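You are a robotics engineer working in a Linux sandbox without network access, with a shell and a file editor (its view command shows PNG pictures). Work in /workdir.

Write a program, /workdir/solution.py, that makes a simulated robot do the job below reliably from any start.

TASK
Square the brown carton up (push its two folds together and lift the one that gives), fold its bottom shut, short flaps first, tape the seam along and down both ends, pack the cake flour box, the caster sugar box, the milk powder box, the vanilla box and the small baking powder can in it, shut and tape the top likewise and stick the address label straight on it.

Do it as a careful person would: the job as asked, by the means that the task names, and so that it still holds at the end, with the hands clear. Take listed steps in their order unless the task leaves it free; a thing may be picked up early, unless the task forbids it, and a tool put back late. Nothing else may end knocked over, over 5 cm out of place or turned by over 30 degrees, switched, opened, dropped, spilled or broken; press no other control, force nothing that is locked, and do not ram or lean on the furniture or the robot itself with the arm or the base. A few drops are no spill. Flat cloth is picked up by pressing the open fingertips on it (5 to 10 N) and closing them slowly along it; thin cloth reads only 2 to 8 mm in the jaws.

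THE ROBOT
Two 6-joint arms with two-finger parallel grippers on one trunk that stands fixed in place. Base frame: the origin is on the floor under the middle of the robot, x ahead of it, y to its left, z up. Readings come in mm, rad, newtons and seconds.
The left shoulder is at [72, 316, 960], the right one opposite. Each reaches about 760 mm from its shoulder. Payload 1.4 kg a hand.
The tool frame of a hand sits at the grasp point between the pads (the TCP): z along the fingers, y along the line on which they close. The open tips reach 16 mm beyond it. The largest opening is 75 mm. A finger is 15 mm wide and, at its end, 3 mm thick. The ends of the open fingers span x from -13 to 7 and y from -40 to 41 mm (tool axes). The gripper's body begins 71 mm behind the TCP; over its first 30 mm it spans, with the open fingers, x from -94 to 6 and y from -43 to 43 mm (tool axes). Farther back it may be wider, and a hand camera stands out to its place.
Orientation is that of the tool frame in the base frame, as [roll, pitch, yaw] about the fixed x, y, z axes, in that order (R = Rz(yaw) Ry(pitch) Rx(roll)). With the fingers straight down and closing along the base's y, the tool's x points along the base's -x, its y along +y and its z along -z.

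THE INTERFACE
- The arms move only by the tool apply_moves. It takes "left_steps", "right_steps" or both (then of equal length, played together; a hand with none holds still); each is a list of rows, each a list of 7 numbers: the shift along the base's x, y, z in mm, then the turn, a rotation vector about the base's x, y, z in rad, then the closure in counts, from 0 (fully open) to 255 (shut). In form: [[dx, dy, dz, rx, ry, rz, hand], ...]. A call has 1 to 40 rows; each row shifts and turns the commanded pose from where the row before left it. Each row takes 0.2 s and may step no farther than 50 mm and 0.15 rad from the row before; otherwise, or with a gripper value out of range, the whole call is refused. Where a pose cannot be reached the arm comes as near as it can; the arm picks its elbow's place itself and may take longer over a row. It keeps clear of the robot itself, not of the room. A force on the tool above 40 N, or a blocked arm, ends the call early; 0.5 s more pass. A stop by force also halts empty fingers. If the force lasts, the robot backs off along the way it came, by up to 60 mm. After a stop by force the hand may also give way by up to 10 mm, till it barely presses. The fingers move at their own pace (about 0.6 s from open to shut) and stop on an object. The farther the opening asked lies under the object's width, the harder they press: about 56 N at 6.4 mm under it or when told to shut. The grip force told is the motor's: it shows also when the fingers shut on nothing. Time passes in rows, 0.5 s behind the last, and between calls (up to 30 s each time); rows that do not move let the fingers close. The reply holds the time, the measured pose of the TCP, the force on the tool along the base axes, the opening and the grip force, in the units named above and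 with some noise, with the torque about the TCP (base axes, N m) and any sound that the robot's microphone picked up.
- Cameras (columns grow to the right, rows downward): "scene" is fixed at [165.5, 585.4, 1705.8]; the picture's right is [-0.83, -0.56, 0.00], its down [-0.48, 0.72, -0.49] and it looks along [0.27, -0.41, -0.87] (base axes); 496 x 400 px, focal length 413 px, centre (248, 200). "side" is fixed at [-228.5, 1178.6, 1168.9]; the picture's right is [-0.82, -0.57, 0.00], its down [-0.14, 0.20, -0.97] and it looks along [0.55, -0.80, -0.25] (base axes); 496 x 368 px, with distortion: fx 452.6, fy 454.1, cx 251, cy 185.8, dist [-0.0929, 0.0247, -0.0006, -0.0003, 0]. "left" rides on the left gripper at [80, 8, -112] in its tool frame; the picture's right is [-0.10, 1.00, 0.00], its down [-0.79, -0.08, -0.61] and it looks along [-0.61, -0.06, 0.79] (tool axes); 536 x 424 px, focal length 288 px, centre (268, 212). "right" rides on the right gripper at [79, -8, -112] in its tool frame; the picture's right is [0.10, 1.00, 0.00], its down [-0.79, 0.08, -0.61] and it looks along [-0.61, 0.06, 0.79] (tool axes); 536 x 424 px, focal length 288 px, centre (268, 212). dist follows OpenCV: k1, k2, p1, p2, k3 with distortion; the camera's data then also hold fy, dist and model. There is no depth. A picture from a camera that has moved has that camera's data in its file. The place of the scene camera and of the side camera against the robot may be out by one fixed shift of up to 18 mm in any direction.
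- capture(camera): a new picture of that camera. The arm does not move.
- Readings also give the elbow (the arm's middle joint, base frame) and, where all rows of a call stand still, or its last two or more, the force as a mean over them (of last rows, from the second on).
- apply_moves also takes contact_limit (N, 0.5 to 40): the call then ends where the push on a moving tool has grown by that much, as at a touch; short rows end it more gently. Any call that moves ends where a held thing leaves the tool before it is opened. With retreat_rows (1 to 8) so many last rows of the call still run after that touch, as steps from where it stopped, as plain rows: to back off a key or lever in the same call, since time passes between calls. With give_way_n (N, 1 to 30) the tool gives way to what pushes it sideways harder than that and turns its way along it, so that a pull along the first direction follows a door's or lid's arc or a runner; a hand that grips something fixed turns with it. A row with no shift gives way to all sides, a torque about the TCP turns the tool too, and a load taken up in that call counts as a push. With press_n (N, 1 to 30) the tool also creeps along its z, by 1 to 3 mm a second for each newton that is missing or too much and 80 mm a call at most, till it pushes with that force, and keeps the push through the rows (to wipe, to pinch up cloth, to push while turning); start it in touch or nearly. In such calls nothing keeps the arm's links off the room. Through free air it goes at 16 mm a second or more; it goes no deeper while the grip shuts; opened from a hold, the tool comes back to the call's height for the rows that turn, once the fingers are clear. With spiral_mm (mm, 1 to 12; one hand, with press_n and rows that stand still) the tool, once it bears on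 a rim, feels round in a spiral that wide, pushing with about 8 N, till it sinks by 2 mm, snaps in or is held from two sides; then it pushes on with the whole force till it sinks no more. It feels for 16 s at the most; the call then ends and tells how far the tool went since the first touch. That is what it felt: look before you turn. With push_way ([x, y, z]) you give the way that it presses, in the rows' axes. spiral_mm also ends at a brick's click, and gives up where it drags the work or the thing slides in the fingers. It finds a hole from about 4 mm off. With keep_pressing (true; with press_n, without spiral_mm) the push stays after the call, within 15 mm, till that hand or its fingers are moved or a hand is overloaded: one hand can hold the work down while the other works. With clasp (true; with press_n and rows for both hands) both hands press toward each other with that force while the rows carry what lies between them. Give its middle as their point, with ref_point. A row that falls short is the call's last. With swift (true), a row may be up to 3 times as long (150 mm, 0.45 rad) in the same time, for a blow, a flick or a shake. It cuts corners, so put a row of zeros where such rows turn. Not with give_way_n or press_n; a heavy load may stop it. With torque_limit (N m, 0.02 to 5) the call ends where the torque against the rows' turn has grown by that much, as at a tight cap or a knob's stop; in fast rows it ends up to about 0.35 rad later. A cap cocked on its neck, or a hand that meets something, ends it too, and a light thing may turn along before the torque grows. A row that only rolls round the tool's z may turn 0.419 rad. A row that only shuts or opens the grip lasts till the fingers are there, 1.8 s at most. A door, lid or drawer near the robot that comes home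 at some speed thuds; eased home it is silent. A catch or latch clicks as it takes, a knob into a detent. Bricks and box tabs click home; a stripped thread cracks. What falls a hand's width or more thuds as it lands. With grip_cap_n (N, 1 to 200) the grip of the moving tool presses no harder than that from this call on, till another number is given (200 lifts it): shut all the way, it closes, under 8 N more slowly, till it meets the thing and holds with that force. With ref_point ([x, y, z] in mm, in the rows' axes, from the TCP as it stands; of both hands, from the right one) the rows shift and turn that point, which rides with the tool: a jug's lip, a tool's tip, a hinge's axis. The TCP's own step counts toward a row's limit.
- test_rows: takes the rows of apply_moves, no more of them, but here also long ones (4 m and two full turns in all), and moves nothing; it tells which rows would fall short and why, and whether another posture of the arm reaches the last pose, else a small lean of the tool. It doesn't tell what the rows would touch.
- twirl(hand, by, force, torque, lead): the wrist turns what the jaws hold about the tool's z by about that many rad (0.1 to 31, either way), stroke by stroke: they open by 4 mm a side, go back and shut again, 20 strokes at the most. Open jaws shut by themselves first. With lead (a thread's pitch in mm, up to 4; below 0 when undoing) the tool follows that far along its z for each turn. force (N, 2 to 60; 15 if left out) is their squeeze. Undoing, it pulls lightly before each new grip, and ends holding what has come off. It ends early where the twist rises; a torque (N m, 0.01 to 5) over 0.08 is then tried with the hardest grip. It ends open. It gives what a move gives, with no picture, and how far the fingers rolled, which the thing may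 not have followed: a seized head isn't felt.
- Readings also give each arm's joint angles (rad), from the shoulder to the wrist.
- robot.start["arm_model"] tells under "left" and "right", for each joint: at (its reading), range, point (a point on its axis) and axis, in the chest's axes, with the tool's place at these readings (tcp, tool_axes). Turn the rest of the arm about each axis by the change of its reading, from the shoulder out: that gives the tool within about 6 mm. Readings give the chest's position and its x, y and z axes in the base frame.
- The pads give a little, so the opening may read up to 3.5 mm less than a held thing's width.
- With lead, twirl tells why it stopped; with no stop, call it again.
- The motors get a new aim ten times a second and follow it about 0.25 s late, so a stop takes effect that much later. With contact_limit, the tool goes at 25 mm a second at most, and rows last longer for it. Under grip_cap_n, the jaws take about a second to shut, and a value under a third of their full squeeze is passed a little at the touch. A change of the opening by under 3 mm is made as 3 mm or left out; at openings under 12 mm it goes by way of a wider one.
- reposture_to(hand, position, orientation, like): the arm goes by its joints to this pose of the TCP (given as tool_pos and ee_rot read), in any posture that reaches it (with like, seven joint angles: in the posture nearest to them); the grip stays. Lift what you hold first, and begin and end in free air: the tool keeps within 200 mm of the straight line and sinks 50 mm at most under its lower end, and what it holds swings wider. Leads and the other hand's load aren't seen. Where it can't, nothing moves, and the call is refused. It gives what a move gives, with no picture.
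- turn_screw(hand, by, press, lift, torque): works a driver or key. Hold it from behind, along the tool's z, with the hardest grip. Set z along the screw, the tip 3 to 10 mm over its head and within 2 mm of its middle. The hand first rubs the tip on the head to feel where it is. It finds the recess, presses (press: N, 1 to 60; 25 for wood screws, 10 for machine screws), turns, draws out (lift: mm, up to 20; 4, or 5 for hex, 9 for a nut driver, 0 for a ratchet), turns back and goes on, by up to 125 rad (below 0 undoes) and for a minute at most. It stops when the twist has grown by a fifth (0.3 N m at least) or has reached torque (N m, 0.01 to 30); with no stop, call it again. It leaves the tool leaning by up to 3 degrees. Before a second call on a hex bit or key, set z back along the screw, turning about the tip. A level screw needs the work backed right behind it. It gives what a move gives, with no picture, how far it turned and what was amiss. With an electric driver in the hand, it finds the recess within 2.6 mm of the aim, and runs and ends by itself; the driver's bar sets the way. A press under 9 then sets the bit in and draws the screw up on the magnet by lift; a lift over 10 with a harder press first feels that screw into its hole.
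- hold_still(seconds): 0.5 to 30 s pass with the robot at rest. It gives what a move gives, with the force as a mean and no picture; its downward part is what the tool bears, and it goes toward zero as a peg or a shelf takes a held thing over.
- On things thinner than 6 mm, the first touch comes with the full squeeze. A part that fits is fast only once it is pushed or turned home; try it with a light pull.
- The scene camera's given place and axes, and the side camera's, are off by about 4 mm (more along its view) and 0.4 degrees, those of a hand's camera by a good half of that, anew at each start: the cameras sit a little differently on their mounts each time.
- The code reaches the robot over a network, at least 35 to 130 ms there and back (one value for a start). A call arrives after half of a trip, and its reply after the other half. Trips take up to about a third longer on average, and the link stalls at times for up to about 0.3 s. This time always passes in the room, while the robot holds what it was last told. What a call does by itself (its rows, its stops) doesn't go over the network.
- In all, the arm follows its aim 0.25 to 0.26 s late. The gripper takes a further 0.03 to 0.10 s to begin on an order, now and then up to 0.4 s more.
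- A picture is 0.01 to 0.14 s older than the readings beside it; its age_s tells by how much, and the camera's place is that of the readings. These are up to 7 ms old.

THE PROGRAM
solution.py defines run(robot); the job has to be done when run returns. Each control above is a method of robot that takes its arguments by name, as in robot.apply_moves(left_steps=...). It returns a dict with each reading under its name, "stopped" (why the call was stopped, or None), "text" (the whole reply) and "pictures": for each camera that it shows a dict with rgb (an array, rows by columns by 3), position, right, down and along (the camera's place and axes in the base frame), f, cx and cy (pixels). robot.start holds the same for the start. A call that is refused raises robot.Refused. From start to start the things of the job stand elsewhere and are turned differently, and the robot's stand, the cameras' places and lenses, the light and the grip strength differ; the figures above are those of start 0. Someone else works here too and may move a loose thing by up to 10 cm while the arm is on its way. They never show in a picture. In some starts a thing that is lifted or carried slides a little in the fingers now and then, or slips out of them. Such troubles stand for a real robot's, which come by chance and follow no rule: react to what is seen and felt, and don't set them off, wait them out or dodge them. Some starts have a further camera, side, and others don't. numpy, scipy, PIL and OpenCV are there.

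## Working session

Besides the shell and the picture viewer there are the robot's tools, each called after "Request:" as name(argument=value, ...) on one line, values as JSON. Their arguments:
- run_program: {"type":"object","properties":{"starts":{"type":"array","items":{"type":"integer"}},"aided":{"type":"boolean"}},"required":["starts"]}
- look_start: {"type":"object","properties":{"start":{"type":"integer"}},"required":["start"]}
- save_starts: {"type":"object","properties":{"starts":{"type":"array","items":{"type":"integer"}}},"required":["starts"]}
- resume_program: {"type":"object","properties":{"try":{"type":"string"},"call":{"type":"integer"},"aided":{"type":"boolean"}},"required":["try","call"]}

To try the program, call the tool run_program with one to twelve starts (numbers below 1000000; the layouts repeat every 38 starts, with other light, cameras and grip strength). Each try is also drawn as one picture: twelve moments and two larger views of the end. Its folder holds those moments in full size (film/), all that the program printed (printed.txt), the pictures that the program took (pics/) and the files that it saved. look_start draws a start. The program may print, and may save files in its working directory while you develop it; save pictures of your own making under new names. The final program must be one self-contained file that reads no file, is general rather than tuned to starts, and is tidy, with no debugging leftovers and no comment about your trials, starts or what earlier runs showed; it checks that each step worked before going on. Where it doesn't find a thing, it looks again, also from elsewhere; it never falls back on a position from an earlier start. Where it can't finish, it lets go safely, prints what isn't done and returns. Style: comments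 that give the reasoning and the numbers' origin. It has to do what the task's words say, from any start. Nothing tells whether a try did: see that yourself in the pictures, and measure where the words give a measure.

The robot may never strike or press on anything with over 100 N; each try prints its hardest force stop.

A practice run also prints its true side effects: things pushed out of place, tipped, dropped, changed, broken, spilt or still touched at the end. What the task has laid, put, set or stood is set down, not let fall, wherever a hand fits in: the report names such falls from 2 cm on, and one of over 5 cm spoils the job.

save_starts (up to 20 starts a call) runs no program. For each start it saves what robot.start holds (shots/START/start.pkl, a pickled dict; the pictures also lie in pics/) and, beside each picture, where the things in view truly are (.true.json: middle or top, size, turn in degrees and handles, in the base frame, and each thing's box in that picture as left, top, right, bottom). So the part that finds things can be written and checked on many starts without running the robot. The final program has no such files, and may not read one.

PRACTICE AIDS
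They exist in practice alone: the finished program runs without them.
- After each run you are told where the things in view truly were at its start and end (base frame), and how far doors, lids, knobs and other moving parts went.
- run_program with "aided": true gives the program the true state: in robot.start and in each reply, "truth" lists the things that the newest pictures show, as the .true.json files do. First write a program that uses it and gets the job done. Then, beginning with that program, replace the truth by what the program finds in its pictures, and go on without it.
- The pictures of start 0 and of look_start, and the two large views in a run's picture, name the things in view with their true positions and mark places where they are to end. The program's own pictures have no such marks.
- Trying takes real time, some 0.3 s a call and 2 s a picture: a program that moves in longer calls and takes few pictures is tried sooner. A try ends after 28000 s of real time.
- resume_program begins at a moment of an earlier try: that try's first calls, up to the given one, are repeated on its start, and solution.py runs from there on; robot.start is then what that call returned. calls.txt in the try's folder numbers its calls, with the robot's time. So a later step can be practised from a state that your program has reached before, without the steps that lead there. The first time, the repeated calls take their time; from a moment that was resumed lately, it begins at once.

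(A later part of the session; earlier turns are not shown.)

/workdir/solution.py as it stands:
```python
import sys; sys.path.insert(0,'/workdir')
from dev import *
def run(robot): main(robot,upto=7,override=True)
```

```bash
cd /workdir && ls && wc -l src/*.py && cat build.py && cat dev.py
```

```text
__pycache__
build.py
crop.py
dev.py
ds.py
ed.py
lagf.py
last.py
lay.py
lg.sh
mall.sh
maps.py
maps2.py
mock.py
montage.py
mv.py
old
pics
rec.py
resurvey.py
runs
shots
sol.py
solution.py
src
start0
t1.py
truth.py
v
   213 src/a_base.py
   260 src/b_robot.py
   118 src/b_room.py
   190 src/c_calib.py
   219 src/c_sight.py
    97 src/d_carton.py
    45 src/e_things.py
   101 src/f_poses.py
   224 src/g_job.py
   208 src/h_erect.py
   129 src/i_shut.py
   166 src/j_tape.py
   148 src/k_move.py
   152 src/l_pack.py
    70 src/m_label.py
    62 src/z_run.py
  2402 total
import glob,sys
src='\n\n'.join(open(f).read().rstrip('\n')+'\n' for f in sorted(glob.glob('/workdir/src/*.py')))
open('/workdir/sol.py','w').write(src)
if len(sys.argv)>1: open('/workdir/solution.py','w').write(src)
# development harness: runs sol.STEPS with logging against the truth, checkpoints, saved views
import sys,pickle,os,glob,time,traceback
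import numpy as np
np.set_printoptions(precision=1,suppress=True,linewidth=170)
import sol
from sol import *
KNOWN=('clock','left_','right_','chest','left joints allow','right joints allow','stops so far')
OPT=dict(override=False,verbose=False,scene=False)
class Link:
    def __init__(s,robot,n=0): s.r=robot; s.start=robot.start; s.Refused=robot.Refused; s.n=n; s.truth={}; s.last={}; s.clock=robot.start.get('clock',0)
    def __getattr__(s,name):
        f=getattr(s.r,name)
        def call(**kw):
            try: r=f(**kw)
            except Exception as e: print('   ! refused',s.n,where(),str(e)[:200]); raise
            s.n+=1; s.clock=r.get('clock',s.clock)
            if name=='capture': s.last={t['name']:t for t in r.get('truth') or []}; s.truth.update(s.last)
            else:
                s.truth={}
                x=[l for l in r['text'].split('\n') if not l.startswith(KNOWN)]
                if x: print('   !',s.n,where(),' | '.join(x)[:200])
            return r
        return call
SKIP={'call','send','play','follow','lead','lead_both','shift','grip','travel','settle','pictures','locate','approach','look','confirm','where','_follow','_locate','_look','_confirm','<lambda>','<listcomp>','<dictcomp>','_require','require','_choose','choose','go'}
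def where():
    f=sys._getframe(1)
    while f.f_back and f.f_code.co_name in SKIP: f=f.f_back
    return '%s:%d'%(f.f_code.co_name,f.f_lineno-f.f_code.co_firstlineno)
FR=[np.zeros(3),np.eye(3)]
def to_arm(p): return FR[1]@vec(*p)+FR[0]
TNAME={CAN:'small baking powder can',TAPE_GUN:'red tape gun',**{n:n for n in (FLOUR,SUGAR,MILK,VANILLA,ADDRESS)}}
def fit_frame(job,T):
    P=[(vec(*T[t]['centre']),job.things[n].p,n) for n,t in TNAME.items() if t in T and n in job.things]
    if 'brown carton' in T: w=job.carton.wall(NEAR); P.append((vec(*T['brown carton']['centre']),w[0]+1.75*w[1],CARTON))
    r=lambda x:np.ravel([(rot(Z,x[2]+1e-9)@a-b)[:2]+x[:2] for a,b,_ in P])
    x=least_squares(r,np.zeros(3),loss='soft_l1').x; FR[:]=vec(*x[:2],0),rot(Z,x[2]+1e-9)
    print('frame',x,' '.join('%s(%.0f,%.0f)'%(p[2].split()[-2 if 'box' in p[2] else -1],*e) for p,e in zip(P,r(x).reshape(-1,2))))
def variants(c): return [c,c.ends_swapped(),c.faces_swapped(),c.faces_swapped().ends_swapped()]
WN={'front':NEAR,'back':FAR,'left':LEFT,'right':RIGHT}
def true_carton(T,guess):
    obs=[((UP if n.split()[3]=='bottom' else DOWN,WN[n.split()[2]]),to_arm(t['pivot']),FR[1]@vec(*t['axis']),t['now']) for n,t in T.items() if n.endswith('flap')]
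    if len(obs)<2: return None
    w=[T['brown carton '+n]['now'] if n!='back wall' else 180-T['brown carton '+n]['now'] for n in ('left wall','right wall','back wall') if 'brown carton '+n in T]
    best=None
    for k,g in enumerate(variants(guess)):
        c=Carton(g.p,g.R,w[0] if w else g.skew,{**g.flaps,**{o[0]:o[3] for o in obs}})
        def res(x):
            d=c.changed(x); o=[]
            for (e,wl),p,a,_ in obs:
                cr,way,n=d.flap(wl,0,e); o+=[cr+1.75*n-p,60*(cross(n,way)-a)]
            return np.r_[np.ravel(o),x[3:]*.005]
        s=least_squares(res,np.zeros(6)); cost=np.linalg.norm(s.x[3:])/57+np.abs(s.fun).max()/20
        if best is None or cost<best[0]:
            t=variants(c.changed(s.x))[k]; mark=variants(Carton(g.p,g.R,90,{**dict.fromkeys(FLAPS,0),**{o[0]:1 for o in obs}}))[k]
            t.seen=[key for key in FLAPS if mark.flaps[key]]; t.has_skew=bool(w); t.res=np.abs(s.fun).max(); best=cost,t
    return best[1]
def true_thing(name,T,guess):
    if name==CARTON: return true_carton(T,guess)
    t=T.get(TNAME.get(name))
    if t:
        per=90 if name in(TAPE_GUN,ADDRESS) else 180; d=(t['yaw']+azimuth(FR[1][:,0])-azimuth(guess.R[:,0])+per/2)%per-per/2
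        o=guess.at(to_arm(t['centre']),rot(Z,d+1e-9)@guess.R); o.tilt=t.get('tilt'); return o
def brief(c):
    if not isinstance(c,Carton): return '(%.0f,%.0f,%.0f) az%.0f'%(*c.p,azimuth(c.R[:,0]))
    return '(%.0f,%.0f,%.0f) az%.0f sk%.0f '%(*c.p,azimuth(c.along),c.skew)+','.join('%.0f'%c.flaps[UP,w] for w in WALLS)
def differ(c,t):
    e=(c.p-t.p); r=np.degrees(rotvec(c.R@t.R.T))
    if not isinstance(c,Carton): return 'd(%.0f,%.0f,%.0f) yaw%.1f tilt%s'%(*e,r[2],t.tilt),np.abs(e[:2]).max()>9 or abs(r[2])>6
    f=[c.flaps[UP,w]-t.flaps[UP,w] if (UP,w) in t.seen else None for w in WALLS]
    low=[t.flaps[k] for k in t.seen if k[0]==DOWN and abs(t.flaps[k]-c.flaps[k])>5]
    return ('d(%.0f,%.0f,%.0f) r(%.0f,%.0f,%.1f) '%(*e,*r)+('sk%.0f '%(c.skew-t.skew) if t.has_skew else '')+','.join('?' if v is None else '%.0f'%v for v in f)+(' low%s'%low if low else ''),
            np.abs(e).max()>9 or abs(r[2])>4 or abs(c.skew-t.skew)>6 or max(abs(v or 0) for v in f)>9)
def bare(v):
    v=copy(v); v.__dict__={k:x for k,x in v.__dict__.items() if k not in('gradients','edge_maps')}; v.colour_maps={}; return v
VIEWS=[]
look0=Robot.look
def _look(s,hand):
    v=look0(s,hand); v.truth=s.link.last; v.n=s.link.n; v.tool=s.arm[hand].pose(); v.width=s.arm[hand].width; v.hold=s.hold; VIEWS.append(v); return v
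Robot.look=_look
def record(kind,job,**k):
    things={n:t for n,t in job.things.items()}
    pickle.dump(dict(views=[bare(v) for v in VIEWS],things=things,frame=list(FR),where=where(),**k),open('%s_%04d.pkl'%(kind,job.link.n),'wb'))
merit0=sol.merit; MER=[]
def _merit(*a): m=merit0(*a); MER.append(m); return m
sol.merit=_merit
locate0=Job.locate
def _locate(s,name,*g,**k):
    VIEWS.clear(); MER.clear(); guess=g[0] if g else s.things[name]; t0=time.process_time()
    try: c=locate0(s,name,*g,**k); err=None
    except Trouble as e: c,err=guess,e
    t1=time.process_time()-t0
    if OPT['scene']: s.link.capture(camera='scene')
    t=true_thing(name,s.link.truth,c); d,bad=differ(c,t) if t else ('',False)
    print('#%d %s %s %s m%.2f/%dv %.0fs %s%s'%(s.link.n,where(),name.split()[-2 if 'box' in name else -1],brief(c),max(MER or [0]),len(VIEWS),t1,d,' BAD' if bad or err else ''))
    record('loc',s,name=name,guesses=g or (guess,),result=c,true=t)
    if OPT['override'] and t and (bad or err):
        t=Carton(t.p,t.R,t.skew,t.flaps) if name==CARTON else t; s.note(name,t); return t
    if err: raise err
    return c
Job.locate=_locate
confirm0=Job.confirm
def _confirm(s,name,*hands):
    VIEWS.clear(); MER.clear(); c=s.things[name]; err=None
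    try: confirm0(s,name,*hands)
    except Trouble as e: err=e
    t=true_thing(name,s.link.truth,c); d,bad=differ(c,t) if t else ('',False)
    if err or bad or OPT['verbose']: print('   c',s.link.n,where(),np.round(np.array(MER)*100),d,err or '')
    record('con',s,name=name,true=t,merit=list(MER))
    if err and not(OPT['override'] and not bad): raise err
Job.confirm=_confirm
follow0=Robot.follow
def _follow(s,paths,*a,**k):
    try: follow0(s,paths,*a,**k)
    finally:
        o=''
        for h in paths:
            m=s.arm[h]; p,R=m.pose(); o+=' %s%s e%s r%s F%s w%.1f'%(h[0],np.int32(np.round(m.point(m.touch))),np.int32(np.round(m.point(m.touch)-m.aim[0]-m.aim[1]@m.touch)),np.int32(np.round(np.degrees(rotvec(R@m.aim[1].T)))),np.int32(np.round(m.force)),m.width)
        print(s.link.n,where(),o,file=MOVES)
Robot.follow=_follow
choose0=Job.choose
def _choose(s,work,thing=None):
    e,c=s.best_choice(work,thing or s.carton)
    if e<3: print('   low',where(),c,round(e))
    return choose0(s,work,thing)
Job.choose=_choose
def save_ck(job,k):
    job.grip({h:a.grip for h,a in job.arm.items()},wait=1)
    d={a:b for a,b in job.__dict__.items() if a not in('link','reading')}
    pickle.dump((job.link.n,d,list(FR)),open('ck_%d.pkl'%k,'wb')); print('== ck%d call %d t%.0f'%(k,job.link.n,job.link.clock))
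def begin(robot,frm=None,**opt):
    global MOVES
    OPT.update(opt); sys.stdout=open('log.txt','w',buffering=1); MOVES=open('moves.txt','w',buffering=1)
    if frm is None: return Job(Link(robot)),0
    run_,k=frm; n,d,fr=pickle.load(open(glob.glob(f'/workdir/runs/{run_}*')[0]+f'/ck_{k}.pkl','rb')); FR[:]=fr
    L=Link(robot,n); L.start=pickle.load(open('/workdir/shots/0/start.pkl','rb')); job=Job(L); job.__dict__.update(d); job.reading=robot.start
    for h,a in job.arm.items():
        old=a.read_pose[0]; a.read(robot.start); assert np.linalg.norm(old-a.read_pose[0])<8,'RESUME MISMATCH'
    return job,k
def main(robot,frm=None,upto=99,steps=None,**opt):
    job,k0=begin(robot,frm,**opt)
    for k,(name,step) in enumerate(STEPS):
        if k<k0 or k>=upto or (steps and k not in steps): continue
        t=time.process_time(); VIEWS.clear(); MER.clear()
        try: step(job)
        except Exception as e:
            print('FAILED',name,repr(e),[f'{f.name}:{f.lineno}' for f in traceback.extract_tb(sys.exc_info()[2])][1:]); job.link.capture(camera='scene'); break
        finally:
            if k==0:
                T={t['name']:t for t in robot.start.get('truth',[])}
                for v in VIEWS: T.update(v.truth)
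                if T and CARTON in job.things: fit_frame(job,T)
                record('survey',job); print('edge',job.table_edge,'views',len(VIEWS),'carton',CARTON in job.things and brief(job.carton))
        print('-- %s cpu %.0fs'%(name,time.process_time()-t),end=' '); save_ck(job,k+1)
    return job
```

```bash
cd /workdir && cat src/a_base.py src/b_robot.py
```

```text
from copy import copy
from functools import cached_property
from itertools import product

import cv2
import numpy as np
from scipy.linalg import block_diag
from scipy.optimize import least_squares
from scipy.sparse.csgraph import dijkstra
from scipy.spatial.distance import cdist
from scipy.spatial.transform import Rotation

# ----------------------------------------------------------------------------------------------
# Geometry. Lengths in mm; a pose is (point, rotation matrix) in the base frame.
# ----------------------------------------------------------------------------------------------
X, Y, Z = np.eye(3)
LEFT, RIGHT = "left", "right"
SIDE = {LEFT: 1, RIGHT: -1}
OTHER = {LEFT: RIGHT, RIGHT: LEFT}


class Trouble(Exception):
    """A step could not be brought about; the message says which."""


def vec(*values):
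    return np.array(values, float)


def unit(v):
    return np.asarray(v, float) / np.linalg.norm(v)


def sind(degrees):
    return np.sin(np.radians(degrees))


def cosd(degrees):
    return np.cos(np.radians(degrees))


def azimuth(v):
    return np.degrees(np.arctan2(v[1], v[0]))


def turned(rotvec):
    return cv2.Rodrigues(np.asarray(rotvec, float))[0]


def rot(axis, degrees):
    return turned(unit(axis) * np.radians(degrees))


def rotvec(R):
    return Rotation.from_matrix(R).as_rotvec()


def cross(a, b):
    return vec(a[1] * b[2] - a[2] * b[1], a[2] * b[0] - a[0] * b[2], a[0] * b[1] - a[1] * b[0])


def frame(z, x=None, y=None):
    """Axes with z as given, and x (or y) as near to the given direction as it can be."""
    z = unit(z)
    if y is None:
        y = cross(z, x)
    x = unit(cross(y, z))
    return np.column_stack([x, cross(z, x), z])


# ----------------------------------------------------------------------------------------------
# The arms. robot.start["arm_model"], turned back to all joints at zero, gives these figures.
# ----------------------------------------------------------------------------------------------
JOINT_RANGE = np.array([[-2.583, 3.019], [-1.536, 2.059], [0.035, 3.054],
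                        [-1.536, 1.536], [0.035, 3.107], [-2.059, 2.059]])
UPPER_ARM, FOREARM, FOREARM_KINK, WRIST_LINK = 264.0, np.hypot(245, 60), np.arctan2(60, 245), 74.0
WRIST_TO_TCP = vec(44, 0, 166.3)
JOINT_LEVER = vec(400, 400, 330, 230, 170, 110)    # about how far a radian of each joint moves the hand


def chain(hand, q):
    """Tool pose at joint angles q, and a point on each joint's axis with that axis."""
    s = SIDE[hand]
    out, across = vec(np.cos(q[0]), -s * np.sin(q[0]), 0), vec(s * np.sin(q[0]), np.cos(q[0]), 0)

    def leaning(angle):
        return out * np.sin(angle) + Z * np.cos(angle)

    foot = vec(60, 300 * s, 960)
    shoulder = foot + 20 * out
    elbow = shoulder + UPPER_ARM * leaning(q[1])
    knuckle = elbow + FOREARM * leaning(q[1] + q[2] - FOREARM_KINK)
    link, normal = leaning(q[1] + q[2] + q[3]), leaning(q[1] + q[2] + q[3] + np.pi / 2)
    wrist = knuckle + WRIST_LINK * link
    z = link * np.sin(q[4]) - s * across * np.cos(q[4])
    x = normal * np.cos(q[5]) - s * cross(z, normal) * np.sin(q[5])
    R = np.column_stack([x, cross(z, x), z])
    points = np.array([foot, shoulder, elbow, knuckle, wrist, wrist])
    axes = np.array([-s * Z, across, across, across, -s * normal, -s * z])
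    return wrist + R @ WRIST_TO_TCP, R, points, axes


def pose_at(hand, q):
    return chain(hand, q)[:2]


def joints_for(hand, p, R, offset=0.0):
    """Joint angles for a tool pose, and the room (rad) from their readings to the nearest limit; < 0: no reach."""
    s = SIDE[hand]
    wrist = p - R @ WRIST_TO_TCP - vec(60, 300 * s, 960)
    azimuth = np.arctan2(wrist[1], wrist[0])
    out = vec(np.cos(azimuth), np.sin(azimuth), 0)
    z = R[:, 2]
    pitch = np.arctan2(z @ out, z[2])
    if pitch < -1:
        pitch += 2 * np.pi
    normal = out * np.cos(pitch) - Z * np.sin(pitch)
    r, h = wrist @ out - 20 - WRIST_LINK * np.sin(pitch), wrist[2] - WRIST_LINK * np.cos(pitch)
    span = np.hypot(r, h)
    bend = np.arccos(np.clip((span ** 2 - UPPER_ARM ** 2 - FOREARM ** 2) / (2 * UPPER_ARM * FOREARM), -1, 1))
    q2 = np.arctan2(r, h) - np.arctan2(FOREARM * np.sin(bend), UPPER_ARM + FOREARM * np.cos(bend))
    q3 = bend + FOREARM_KINK
    q = vec(-s * azimuth, q2, q3, pitch - q2 - q3, np.arccos(np.clip(-s * (z @ cross(Z, out)), -1, 1)),
            -s * np.arctan2(-(R[:, 1] @ normal), R[:, 0] @ normal))
    # The last 8 mm before the arm is stretched straight count as out of reach.
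    stretch = (UPPER_ARM + FOREARM - 8 - span) / 100
    return q, min((q - offset - JOINT_RANGE[:, 0]).min(), (JOINT_RANGE[:, 1] - q + offset).min(), stretch)


def torques(hand, q, force, at):
    """Joint torques (N m) from a force (N) at a point given in tool axes."""
    p, R, points, axes = chain(hand, q)
    return np.einsum("ij,ij->i", np.cross((p + R @ at - points) / 1000, force), axes)


def own_weight(hand, q):
    """Joint torques (N m) from the links' weight; the masses (kg) are those usual for such an arm."""
    p, R, points, axes = chain(hand, q)
    links = [(1.24, (points[1] + points[2]) / 2), (0.85, (points[2] + points[3]) / 2),
             (0.46, 0.2 * points[3] + 0.8 * points[4]), (0.35, points[4] + 35 * R[:, 2]),
             (0.70, p + R @ vec(-40, 0, -85))]
    total = np.zeros(6)
    for k, (mass, centre) in enumerate(links):
        lever = (centre - points[:k + 2]) / 1000
        total[:k + 2] += 9.81 * mass * (lever[:, 0] * axes[:k + 2, 1] - lever[:, 1] * axes[:k + 2, 0])
    return total


class View:
    """A picture with the pose of its camera (axes: right, down, along)."""

    def __init__(self, picture):
        self.rgb = np.ascontiguousarray(picture["rgb"])
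        self.p = vec(*picture["position"])
        self.R = Rotation.from_matrix(np.array([picture["right"], picture["down"], picture["along"]]).T).as_matrix()
        self.f = picture["f"]
        # Pixel centres lie at whole numbers here, half a pixel off the camera's own count.
        self.centre = vec(picture["cx"], picture["cy"]) - 0.5
        self.free = np.ones(self.rgb.shape[:2], bool)
        self.colour_maps = {}

    def project(self, points):
        local = (np.asarray(points) - self.p) @ self.R
        return self.centre + self.f * local[..., :2] / np.maximum(local[..., 2:], 1.0)

    def rays(self, pixels):
        flat = (np.asarray(pixels, float) - self.centre) / self.f
        return np.concatenate([flat, np.ones(flat.shape[:-1] + (1,))], -1) @ self.R.T

    def on_level(self, pixels, z):
        rays = self.rays(pixels)
        return self.p + rays * ((z - self.p[2]) / np.minimum(rays[..., 2:], -1e-3))

    def shows(self, pixels):
        u, v = np.moveaxis(np.round(pixels).astype(int), -1, 0)
        rows, columns = self.free.shape
        return (u > 2) & (u < columns - 3) & (v > 2) & self.free[np.clip(v, 0, rows - 1), np.clip(u, 0, columns - 1)]

    @cached_property
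    def gradients(self):
        """Slopes to the right and downward, of log brightness and two colour contrasts: free of the exposure."""
        logs = np.log(cv2.GaussianBlur(self.rgb.astype(np.float32), (0, 0), 0.6) + 20)
        planes = logs @ np.float32([[1 / 3, 1, 0], [1 / 3, -1, 1], [1 / 3, 0, -1]])
        return [cv2.Scharr(planes, -1, *way, scale=1 / 32) * self.free[..., None] for way in ((1, 0), (0, 1))]

    def gradients_at(self, pixels):
        return np.concatenate([cv2.remap(g, np.float32(pixels), None, cv2.INTER_LINEAR) for g in self.gradients], -1)

    @cached_property
    def edge_maps(self):
        """For eight directions, at half size: the strongest such edge within 4 pixels, less what is usual there."""
        maps, gradients = [], np.concatenate([cv2.blur(g, (2, 2)) for g in self.gradients], -1)
        for angle in np.arange(8) * np.pi / 8:
            near = cv2.dilate(edge_strength(gradients, np.float32([-np.sin(angle), np.cos(angle)])), np.ones((6, 6)))
            near = cv2.GaussianBlur(near, (0, 0), 1.5)[::2, ::2]
            maps.append(np.pad((near - cv2.blur(near, (21, 21))) * self.free[::2, ::2], 1))
        return np.array(maps)

    def half_size(self, pixels):
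        """Rows and columns in the maps, which are of half the size and have a border of zeros."""
        last = (vec(*self.free.shape[::-1]) + 1) // 2 + 1
        return tuple(np.moveaxis(np.clip(pixels / 2 + 1.5, 0, last).astype(int), -1, 0)[::-1])

    def near_edges(self, pixels, directions):
        return self.edge_maps[(np.round(directions * 8 / np.pi).astype(int) % 8, *self.half_size(pixels))]

    def coloured(self, pixels, hue, saturation):
        """How much more of a colour there is at these pixels than all round them. Colour casts shift hues by 12 degrees."""
        if hue not in self.colour_maps:
            h, s, v = np.moveaxis(cv2.cvtColor(self.rgb.astype(np.float32) / 255, cv2.COLOR_RGB2HSV), -1, 0)
            like = (np.abs((h - hue + 180) % 360 - 180) < 18) * np.clip((s - saturation) / 0.15, 0, 1) * (v > 0.15) * self.free
            self.colour_maps[hue] = np.pad((cv2.blur(like, (5, 5)) - cv2.blur(like, (121, 121)))[::2, ::2], 1)
        return self.colour_maps[hue][self.half_size(pixels)]
# ----------------------------------------------------------------------------------------------
# Moving the soft arms to true poses.
# ----------------------------------------------------------------------------------------------
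# A joint comes to rest this far behind its command (measured on free moves, rad).
FRICTION_LAG = np.radians([0.35, 0.75, 0.9, 0.85, 0.8, 0.65])
# Motor torque for each radian of lag (N m), from the lag under known loads.
STIFFNESS = vec(80, 80, 80, 10, 10, 10)
# Give of the gears between a motor and its link (rad for each N m), from bundle-adjusted pictures.
GEAR_GIVE = np.radians([0.04, 0.04, 0.04, 0.35, 0.8, 0.5])
OPEN, SHUT = 0, 255


def jaws(width):
    """The closure in counts for an opening in mm."""
    return int(round(255 * (1 - np.clip(width, 0, 75) / 75)))


class Arm:
    """What is known of one arm: how its true joints differ from the read ones, and its command."""

    def __init__(self, hand, reading):
        self.hand = hand
        self.offset = np.zeros(6)    # true minus read joint angles, found from pictures
        self.give = GEAR_GIVE.copy()
        self.mount = np.zeros(6)     # error of the camera's stated place (mm) and turn (rad), tool axes
        self.bias = np.zeros(6)      # lag that friction and load don't explain, learnt while moving
        self.way = np.zeros(6)       # the direction in which each joint moved last
        self.load = (0.0, np.zeros(3))    # weight (N) in the hand and its centre in tool axes
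        self.held = None             # its shape, as balls in tool axes
        self.push = np.zeros(3)      # force (N) that it is to exert
        self.touch = vec(-3, 0, 16)  # the point, in tool axes, with which it does so
        self.grip = jaws(reading[hand + "_grip_width"])
        self.read(reading)
        self.command = self.read_pose
        self.aim = self.pose()

    def read(self, reading):
        h = self.hand
        self.read_pose = (vec(*reading[h + "_tool_pos"]), Rotation.from_euler("xyz", reading[h + "_ee_rot"]).as_matrix())
        self.q = joints_for(h, *self.read_pose)[0]
        self.force = vec(*reading.get(h + "_mean force", reading[h + "_contact_force"]))
        self.twist = vec(*reading[h + "_torque"])
        self.width = reading[h + "_grip_width"]

    def load_torque(self, q):
        return torques(self.hand, q, -self.load[0] * Z, self.load[1]) - torques(self.hand, q, self.push, self.touch)

    def true_minus_read(self, q):
        return self.offset + self.give * (own_weight(self.hand, q) + self.load_torque(q))

    def pose(self):
        """The true pose of the tool."""
        return pose_at(self.hand, self.q + self.true_minus_read(self.q))

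    def point(self, in_tool):
        p, R = self.pose()
        return p + R @ in_tool

    def reading_for(self, pose):
        """The joint readings at which the tool truly has this pose."""
        q = joints_for(self.hand, *pose)[0]
        return q - self.true_minus_read(q)

    def room(self, pose):
        return joints_for(self.hand, *pose[:2], self.offset)[1]

    def balls(self, q=None):
        return arm_balls(self.hand, joints_for(self.hand, *self.aim)[0] if q is None else q, self.width, self.held)

    def command_for(self, q):
        return q + self.bias + self.way * FRICTION_LAG - self.load_torque(q) / STIFFNESS

    def row_to(self, command):
        (p0, R0), (p1, R1) = self.command, command
        self.command = command
        return [*map(float, p1 - p0), *map(float, rotvec(R1 @ R0.T)), int(round(self.grip))]


def between(a, b, t):
    return a[0] + (b[0] - a[0]) * t, turned(rotvec(b[1] @ a[1].T) * t) @ a[1]


def distance(a, b):
    return max(np.linalg.norm(a[0] - b[0]), 250 * np.linalg.norm(rotvec(a[1] @ b[1].T)))


def spaced(way, count=None):
    """Evenly spaced postures along a way through joint space, some 30 mm apart unless a count is given."""
    gone = np.r_[0, np.cumsum(np.linalg.norm(np.diff(way, axis=0) * JOINT_LEVER, axis=1) + 1e-6)]
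    at = np.linspace(0, gone[-1], 1 + (count or int(gone[-1] / 30) + 1))[1:]
    return np.column_stack([np.interp(at, gone, joint) for joint in np.transpose(way)])


class Robot:
    """Both arms, moved along true poses."""

    def __init__(self, link):
        self.link = link
        self.arm = {hand: Arm(hand, link.start) for hand in SIDE}
        self.reading = link.start
        self.room = Room()

    def send(self, rows, **options):
        """Play rows for one hand or both."""
        for first in range(0, len(next(iter(rows.values()))), 40):
            self.reading = self.link.apply_moves(**{hand + "_steps": r[first:first + 40] for hand, r in rows.items()}, **options)
            for arm in self.arm.values():
                arm.read(self.reading)
            if self.reading["stopped"] or "out of reach" in self.reading["text"]:
                for arm in map(self.arm.get, rows):
                    arm.command, arm.aim = arm.read_pose, arm.pose()
                raise Trouble(self.reading["stopped"] or "a move fell short")

    def follow(self, paths, speed=150.0, wait=0, **options):
        """Lead the hands through their lists of waypoints (of equal length) in straight lines.

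        A waypoint is a pose, to which the force that the hand is to exert and then its closure may
        be added. speed is in mm/s, a radian of turn counting as 250 mm. wait rows stand still at the end.
        """
        points = {hand: [] for hand in paths}
        last = {hand: (*self.arm[hand].aim, self.arm[hand].push, self.arm[hand].grip) for hand in paths}
        for step in zip(*paths.values()):
            far = max(distance(point, last[hand]) for hand, point in zip(paths, step))
            count = max(1, int(np.ceil(far / min(0.2 * speed, 32.0) - 0.1)))
            for hand, point in zip(paths, step):
                a, b = last[hand], (*point, *last[hand][len(point):])
                points[hand] += [(*between(a, b, t), a[2] + (b[2] - a[2]) * t, a[3] + (b[3] - a[3]) * t)
                                 for t in np.arange(1, count + 1) / count]
                last[hand] = b
        for hand in paths:
            for point in points[hand]:
                if self.arm[hand].room(point[:2]) < -0.03:
                    raise Trouble(f"the {hand} arm cannot reach {np.round(point[0])}")
        commands = {}
        for hand in paths:
            arm = self.arm[hand]
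            turning_point = arm.reading_for(arm.aim)
            commands[hand] = []
            for p, R, push, grip in points[hand] + points[hand][-1:] * wait:
                arm.aim, arm.push = (p, R), push
                q = arm.reading_for(arm.aim)
                # The allowance for friction swings over as a joint turns back, within 0.4 degrees.
                arm.way = np.clip(arm.way + (q - turning_point) / 0.0035, -1, 1)
                turning_point = q
                commands[hand].append((*pose_at(hand, np.clip(arm.command_for(q), *(JOINT_RANGE + [0.01, -0.01]).T)), grip))
        self.play(commands, **options)

    def play(self, commands, **options):
        """Send commanded poses (and closures) as rows, splitting steps over the limits of 50 mm and 0.15 rad."""
        rows = {hand: [] for hand in commands}
        for step in zip(*commands.values()):
            starts = [self.arm[hand].command for hand in commands]
            parts = int(max(max(np.linalg.norm(b[0] - a[0]) / 49, np.linalg.norm(rotvec(b[1] @ a[1].T)) / 0.148)
                            for a, b in zip(starts, step))) + 1
            for hand, a, b in zip(commands, starts, step):
                arm = self.arm[hand]
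                arm.grip = b[2] if len(b) > 2 else arm.grip
                rows[hand] += [arm.row_to(between(a, b, (k + 1) / parts)) for k in range(parts)]
        self.send(rows, **options)

    def lead(self, hand, *waypoints, **options):
        self.follow({hand: waypoints}, **options)

    def lead_both(self, *stages, **options):
        """Each stage holds a waypoint for either hand."""
        self.follow({hand: [stage[hand] for stage in stages] for hand in SIDE}, **options)

    def shift(self, hand, by, **options):
        self.lead(hand, shifted(self.arm[hand].aim, by), **options)

    def swing(self, goals, **options):
        """Turn all joints evenly to the goals, which keeps them within their ranges."""
        ways = {hand: np.linspace(*(joints_for(hand, *end)[0] for end in (self.arm[hand].aim, goal)), 7)[1:] for hand, goal in goals.items()}
        self.follow({hand: [pose_at(hand, q) for q in way] for hand, way in ways.items()}, **options)

    def travel(self, goals, speed=220.0, **options):
        """Take hands to their goals by free ways: together if they stay apart, else one after the other."""
        goals = {hand: goal for hand, goal in goals.items() if distance(goal, self.arm[hand].aim) > 0.5}
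        if len(goals) == 2:
            ways = {hand: self.room.route(self.arm[hand], goal, None) for hand, goal in goals.items()}
            count = max(len(spaced(way)) for way in ways.values())
            ways = {hand: spaced(way, count) for hand, way in ways.items()}
            apart = [apartness(self.arm[LEFT].balls(a), self.arm[RIGHT].balls(b)) for a, b in zip(ways[LEFT], ways[RIGHT])]
            if min(apart) >= min(35, apart[0] - 2, apart[-1] - 2):
                return self.follow({hand: [pose_at(hand, q) for q in way] for hand, way in ways.items()}, speed, **options)
        # The hand whose goal lies farther from the other hand goes first.
        for hand in sorted(goals, key=lambda h: -apartness(self.arm[h].balls(joints_for(h, *goals[h][:2])[0]), self.arm[OTHER[h]].balls())):
            way = spaced(self.room.route(self.arm[hand], goals[hand], self.arm[OTHER[hand]].balls()))
            self.follow({hand: [pose_at(hand, q) for q in way]}, speed, **options)

    def settle(self, *hands, within=1.5, tries=3):
        """In free air: nudge the joints that friction has left off their aim."""
        for _ in range(tries):
            commands = {}
            for hand in hands:
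                arm = self.arm[hand]
                p, R = arm.pose()
                if max(np.linalg.norm(p - arm.aim[0]), 120 * np.linalg.norm(rotvec(R @ arm.aim[1].T))) < within:
                    continue
                q = arm.reading_for(arm.aim)
                error = q - arm.q
                off = np.abs(error) > np.radians([0.1, 0.12, 0.12, 0.25, 0.25, 0.4])
                onward = off & (error * arm.way > 0)
                arm.bias = np.clip(arm.bias + np.where(onward, 0.9 * error, 0.4 * error * off), -0.06, 0.06)
                arm.way = np.where(off & ~onward, 0.8 * np.sign(error), arm.way)
                commands[hand] = [pose_at(hand, arm.command_for(q))] * 2
            if not commands:
                return
            self.play(commands)

    def grip(self, closures, wait=2, **options):
        for hand, closure in closures.items():
            self.arm[hand].grip = closure
        self.play({hand: [self.arm[hand].command] * wait for hand in closures}, **options)

    def pause(self, seconds):
        self.link.hold_still(seconds=seconds)

    def look(self, hand):
        """A picture from a hand's camera, placed by the arm's true pose."""
        arm = self.arm[hand]
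        view = View(self.link.capture(camera=hand)["pictures"][hand])
        p, R = arm.read_pose
        view.hand, view.q, view.torque = hand, arm.q, own_weight(hand, arm.q) + arm.load_torque(arm.q)
        view.on_tool = R.T @ (view.p - p), R.T @ view.R
        place(view, arm)
        other = self.arm[OTHER[hand]]
        view.free = clear_of_fingers(view.rgb.shape[:2], arm.width) & clear_of(view, other.balls() + [0, 0, 0, 14])
        if arm.held is not None:
            view.free &= clear_of(view, carried(arm.held, *arm.pose()))
        return view


def place(view, arm, play=0.0):
    """Set a hand picture's pose from its joint readings; play is an extra turn of each joint."""
    p, R = pose_at(view.hand, view.q + arm.offset + arm.give * view.torque + play)
    view.p = p + R @ (view.on_tool[0] + arm.mount[:3])
    view.R = R @ turned(arm.mount[3:]) @ view.on_tool[1]
    # How far the camera may yet be shifted and turned: by the joints' play, and by 1 mm and 0.1 degrees more.
    by_play = camera_slopes(view)[0] * PLAY_SPREAD
    view.doubt = by_play @ by_play.T + np.diag(np.repeat([1, np.radians(0.1)], 3) ** 2)


def clear_of_fingers(shape, width):
    """Where a hand's picture is not hidden by its own gripper (outlines read off such pictures)."""
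    hidden = np.zeros(shape, np.uint8)
    hidden[295:] = 1
    inward = 2.0 * (75 - width) / 2
    for side in (-1, 1):
        outline = [(76 - inward, 156), (58 - inward, 172), (58 - 1.3 * inward, 300), (250 - 2.2 * inward, 300)]
        cv2.fillConvexPoly(hidden, np.int32([(268 + side * u, v) for u, v in outline]), 1)
    return hidden == 0


def clear_of(view, balls):
    hidden = np.zeros(view.free.shape, np.uint8)
    for pixel, depth, radius in zip(view.project(balls[:, :3]), (balls[:, :3] - view.p) @ view.R[:, 2], balls[:, 3]):
        if depth > radius + 20:
            cv2.circle(hidden, np.int32(pixel).tolist(), int(1.15 * view.f * radius / depth), 1, -1)
    return hidden == 0
```

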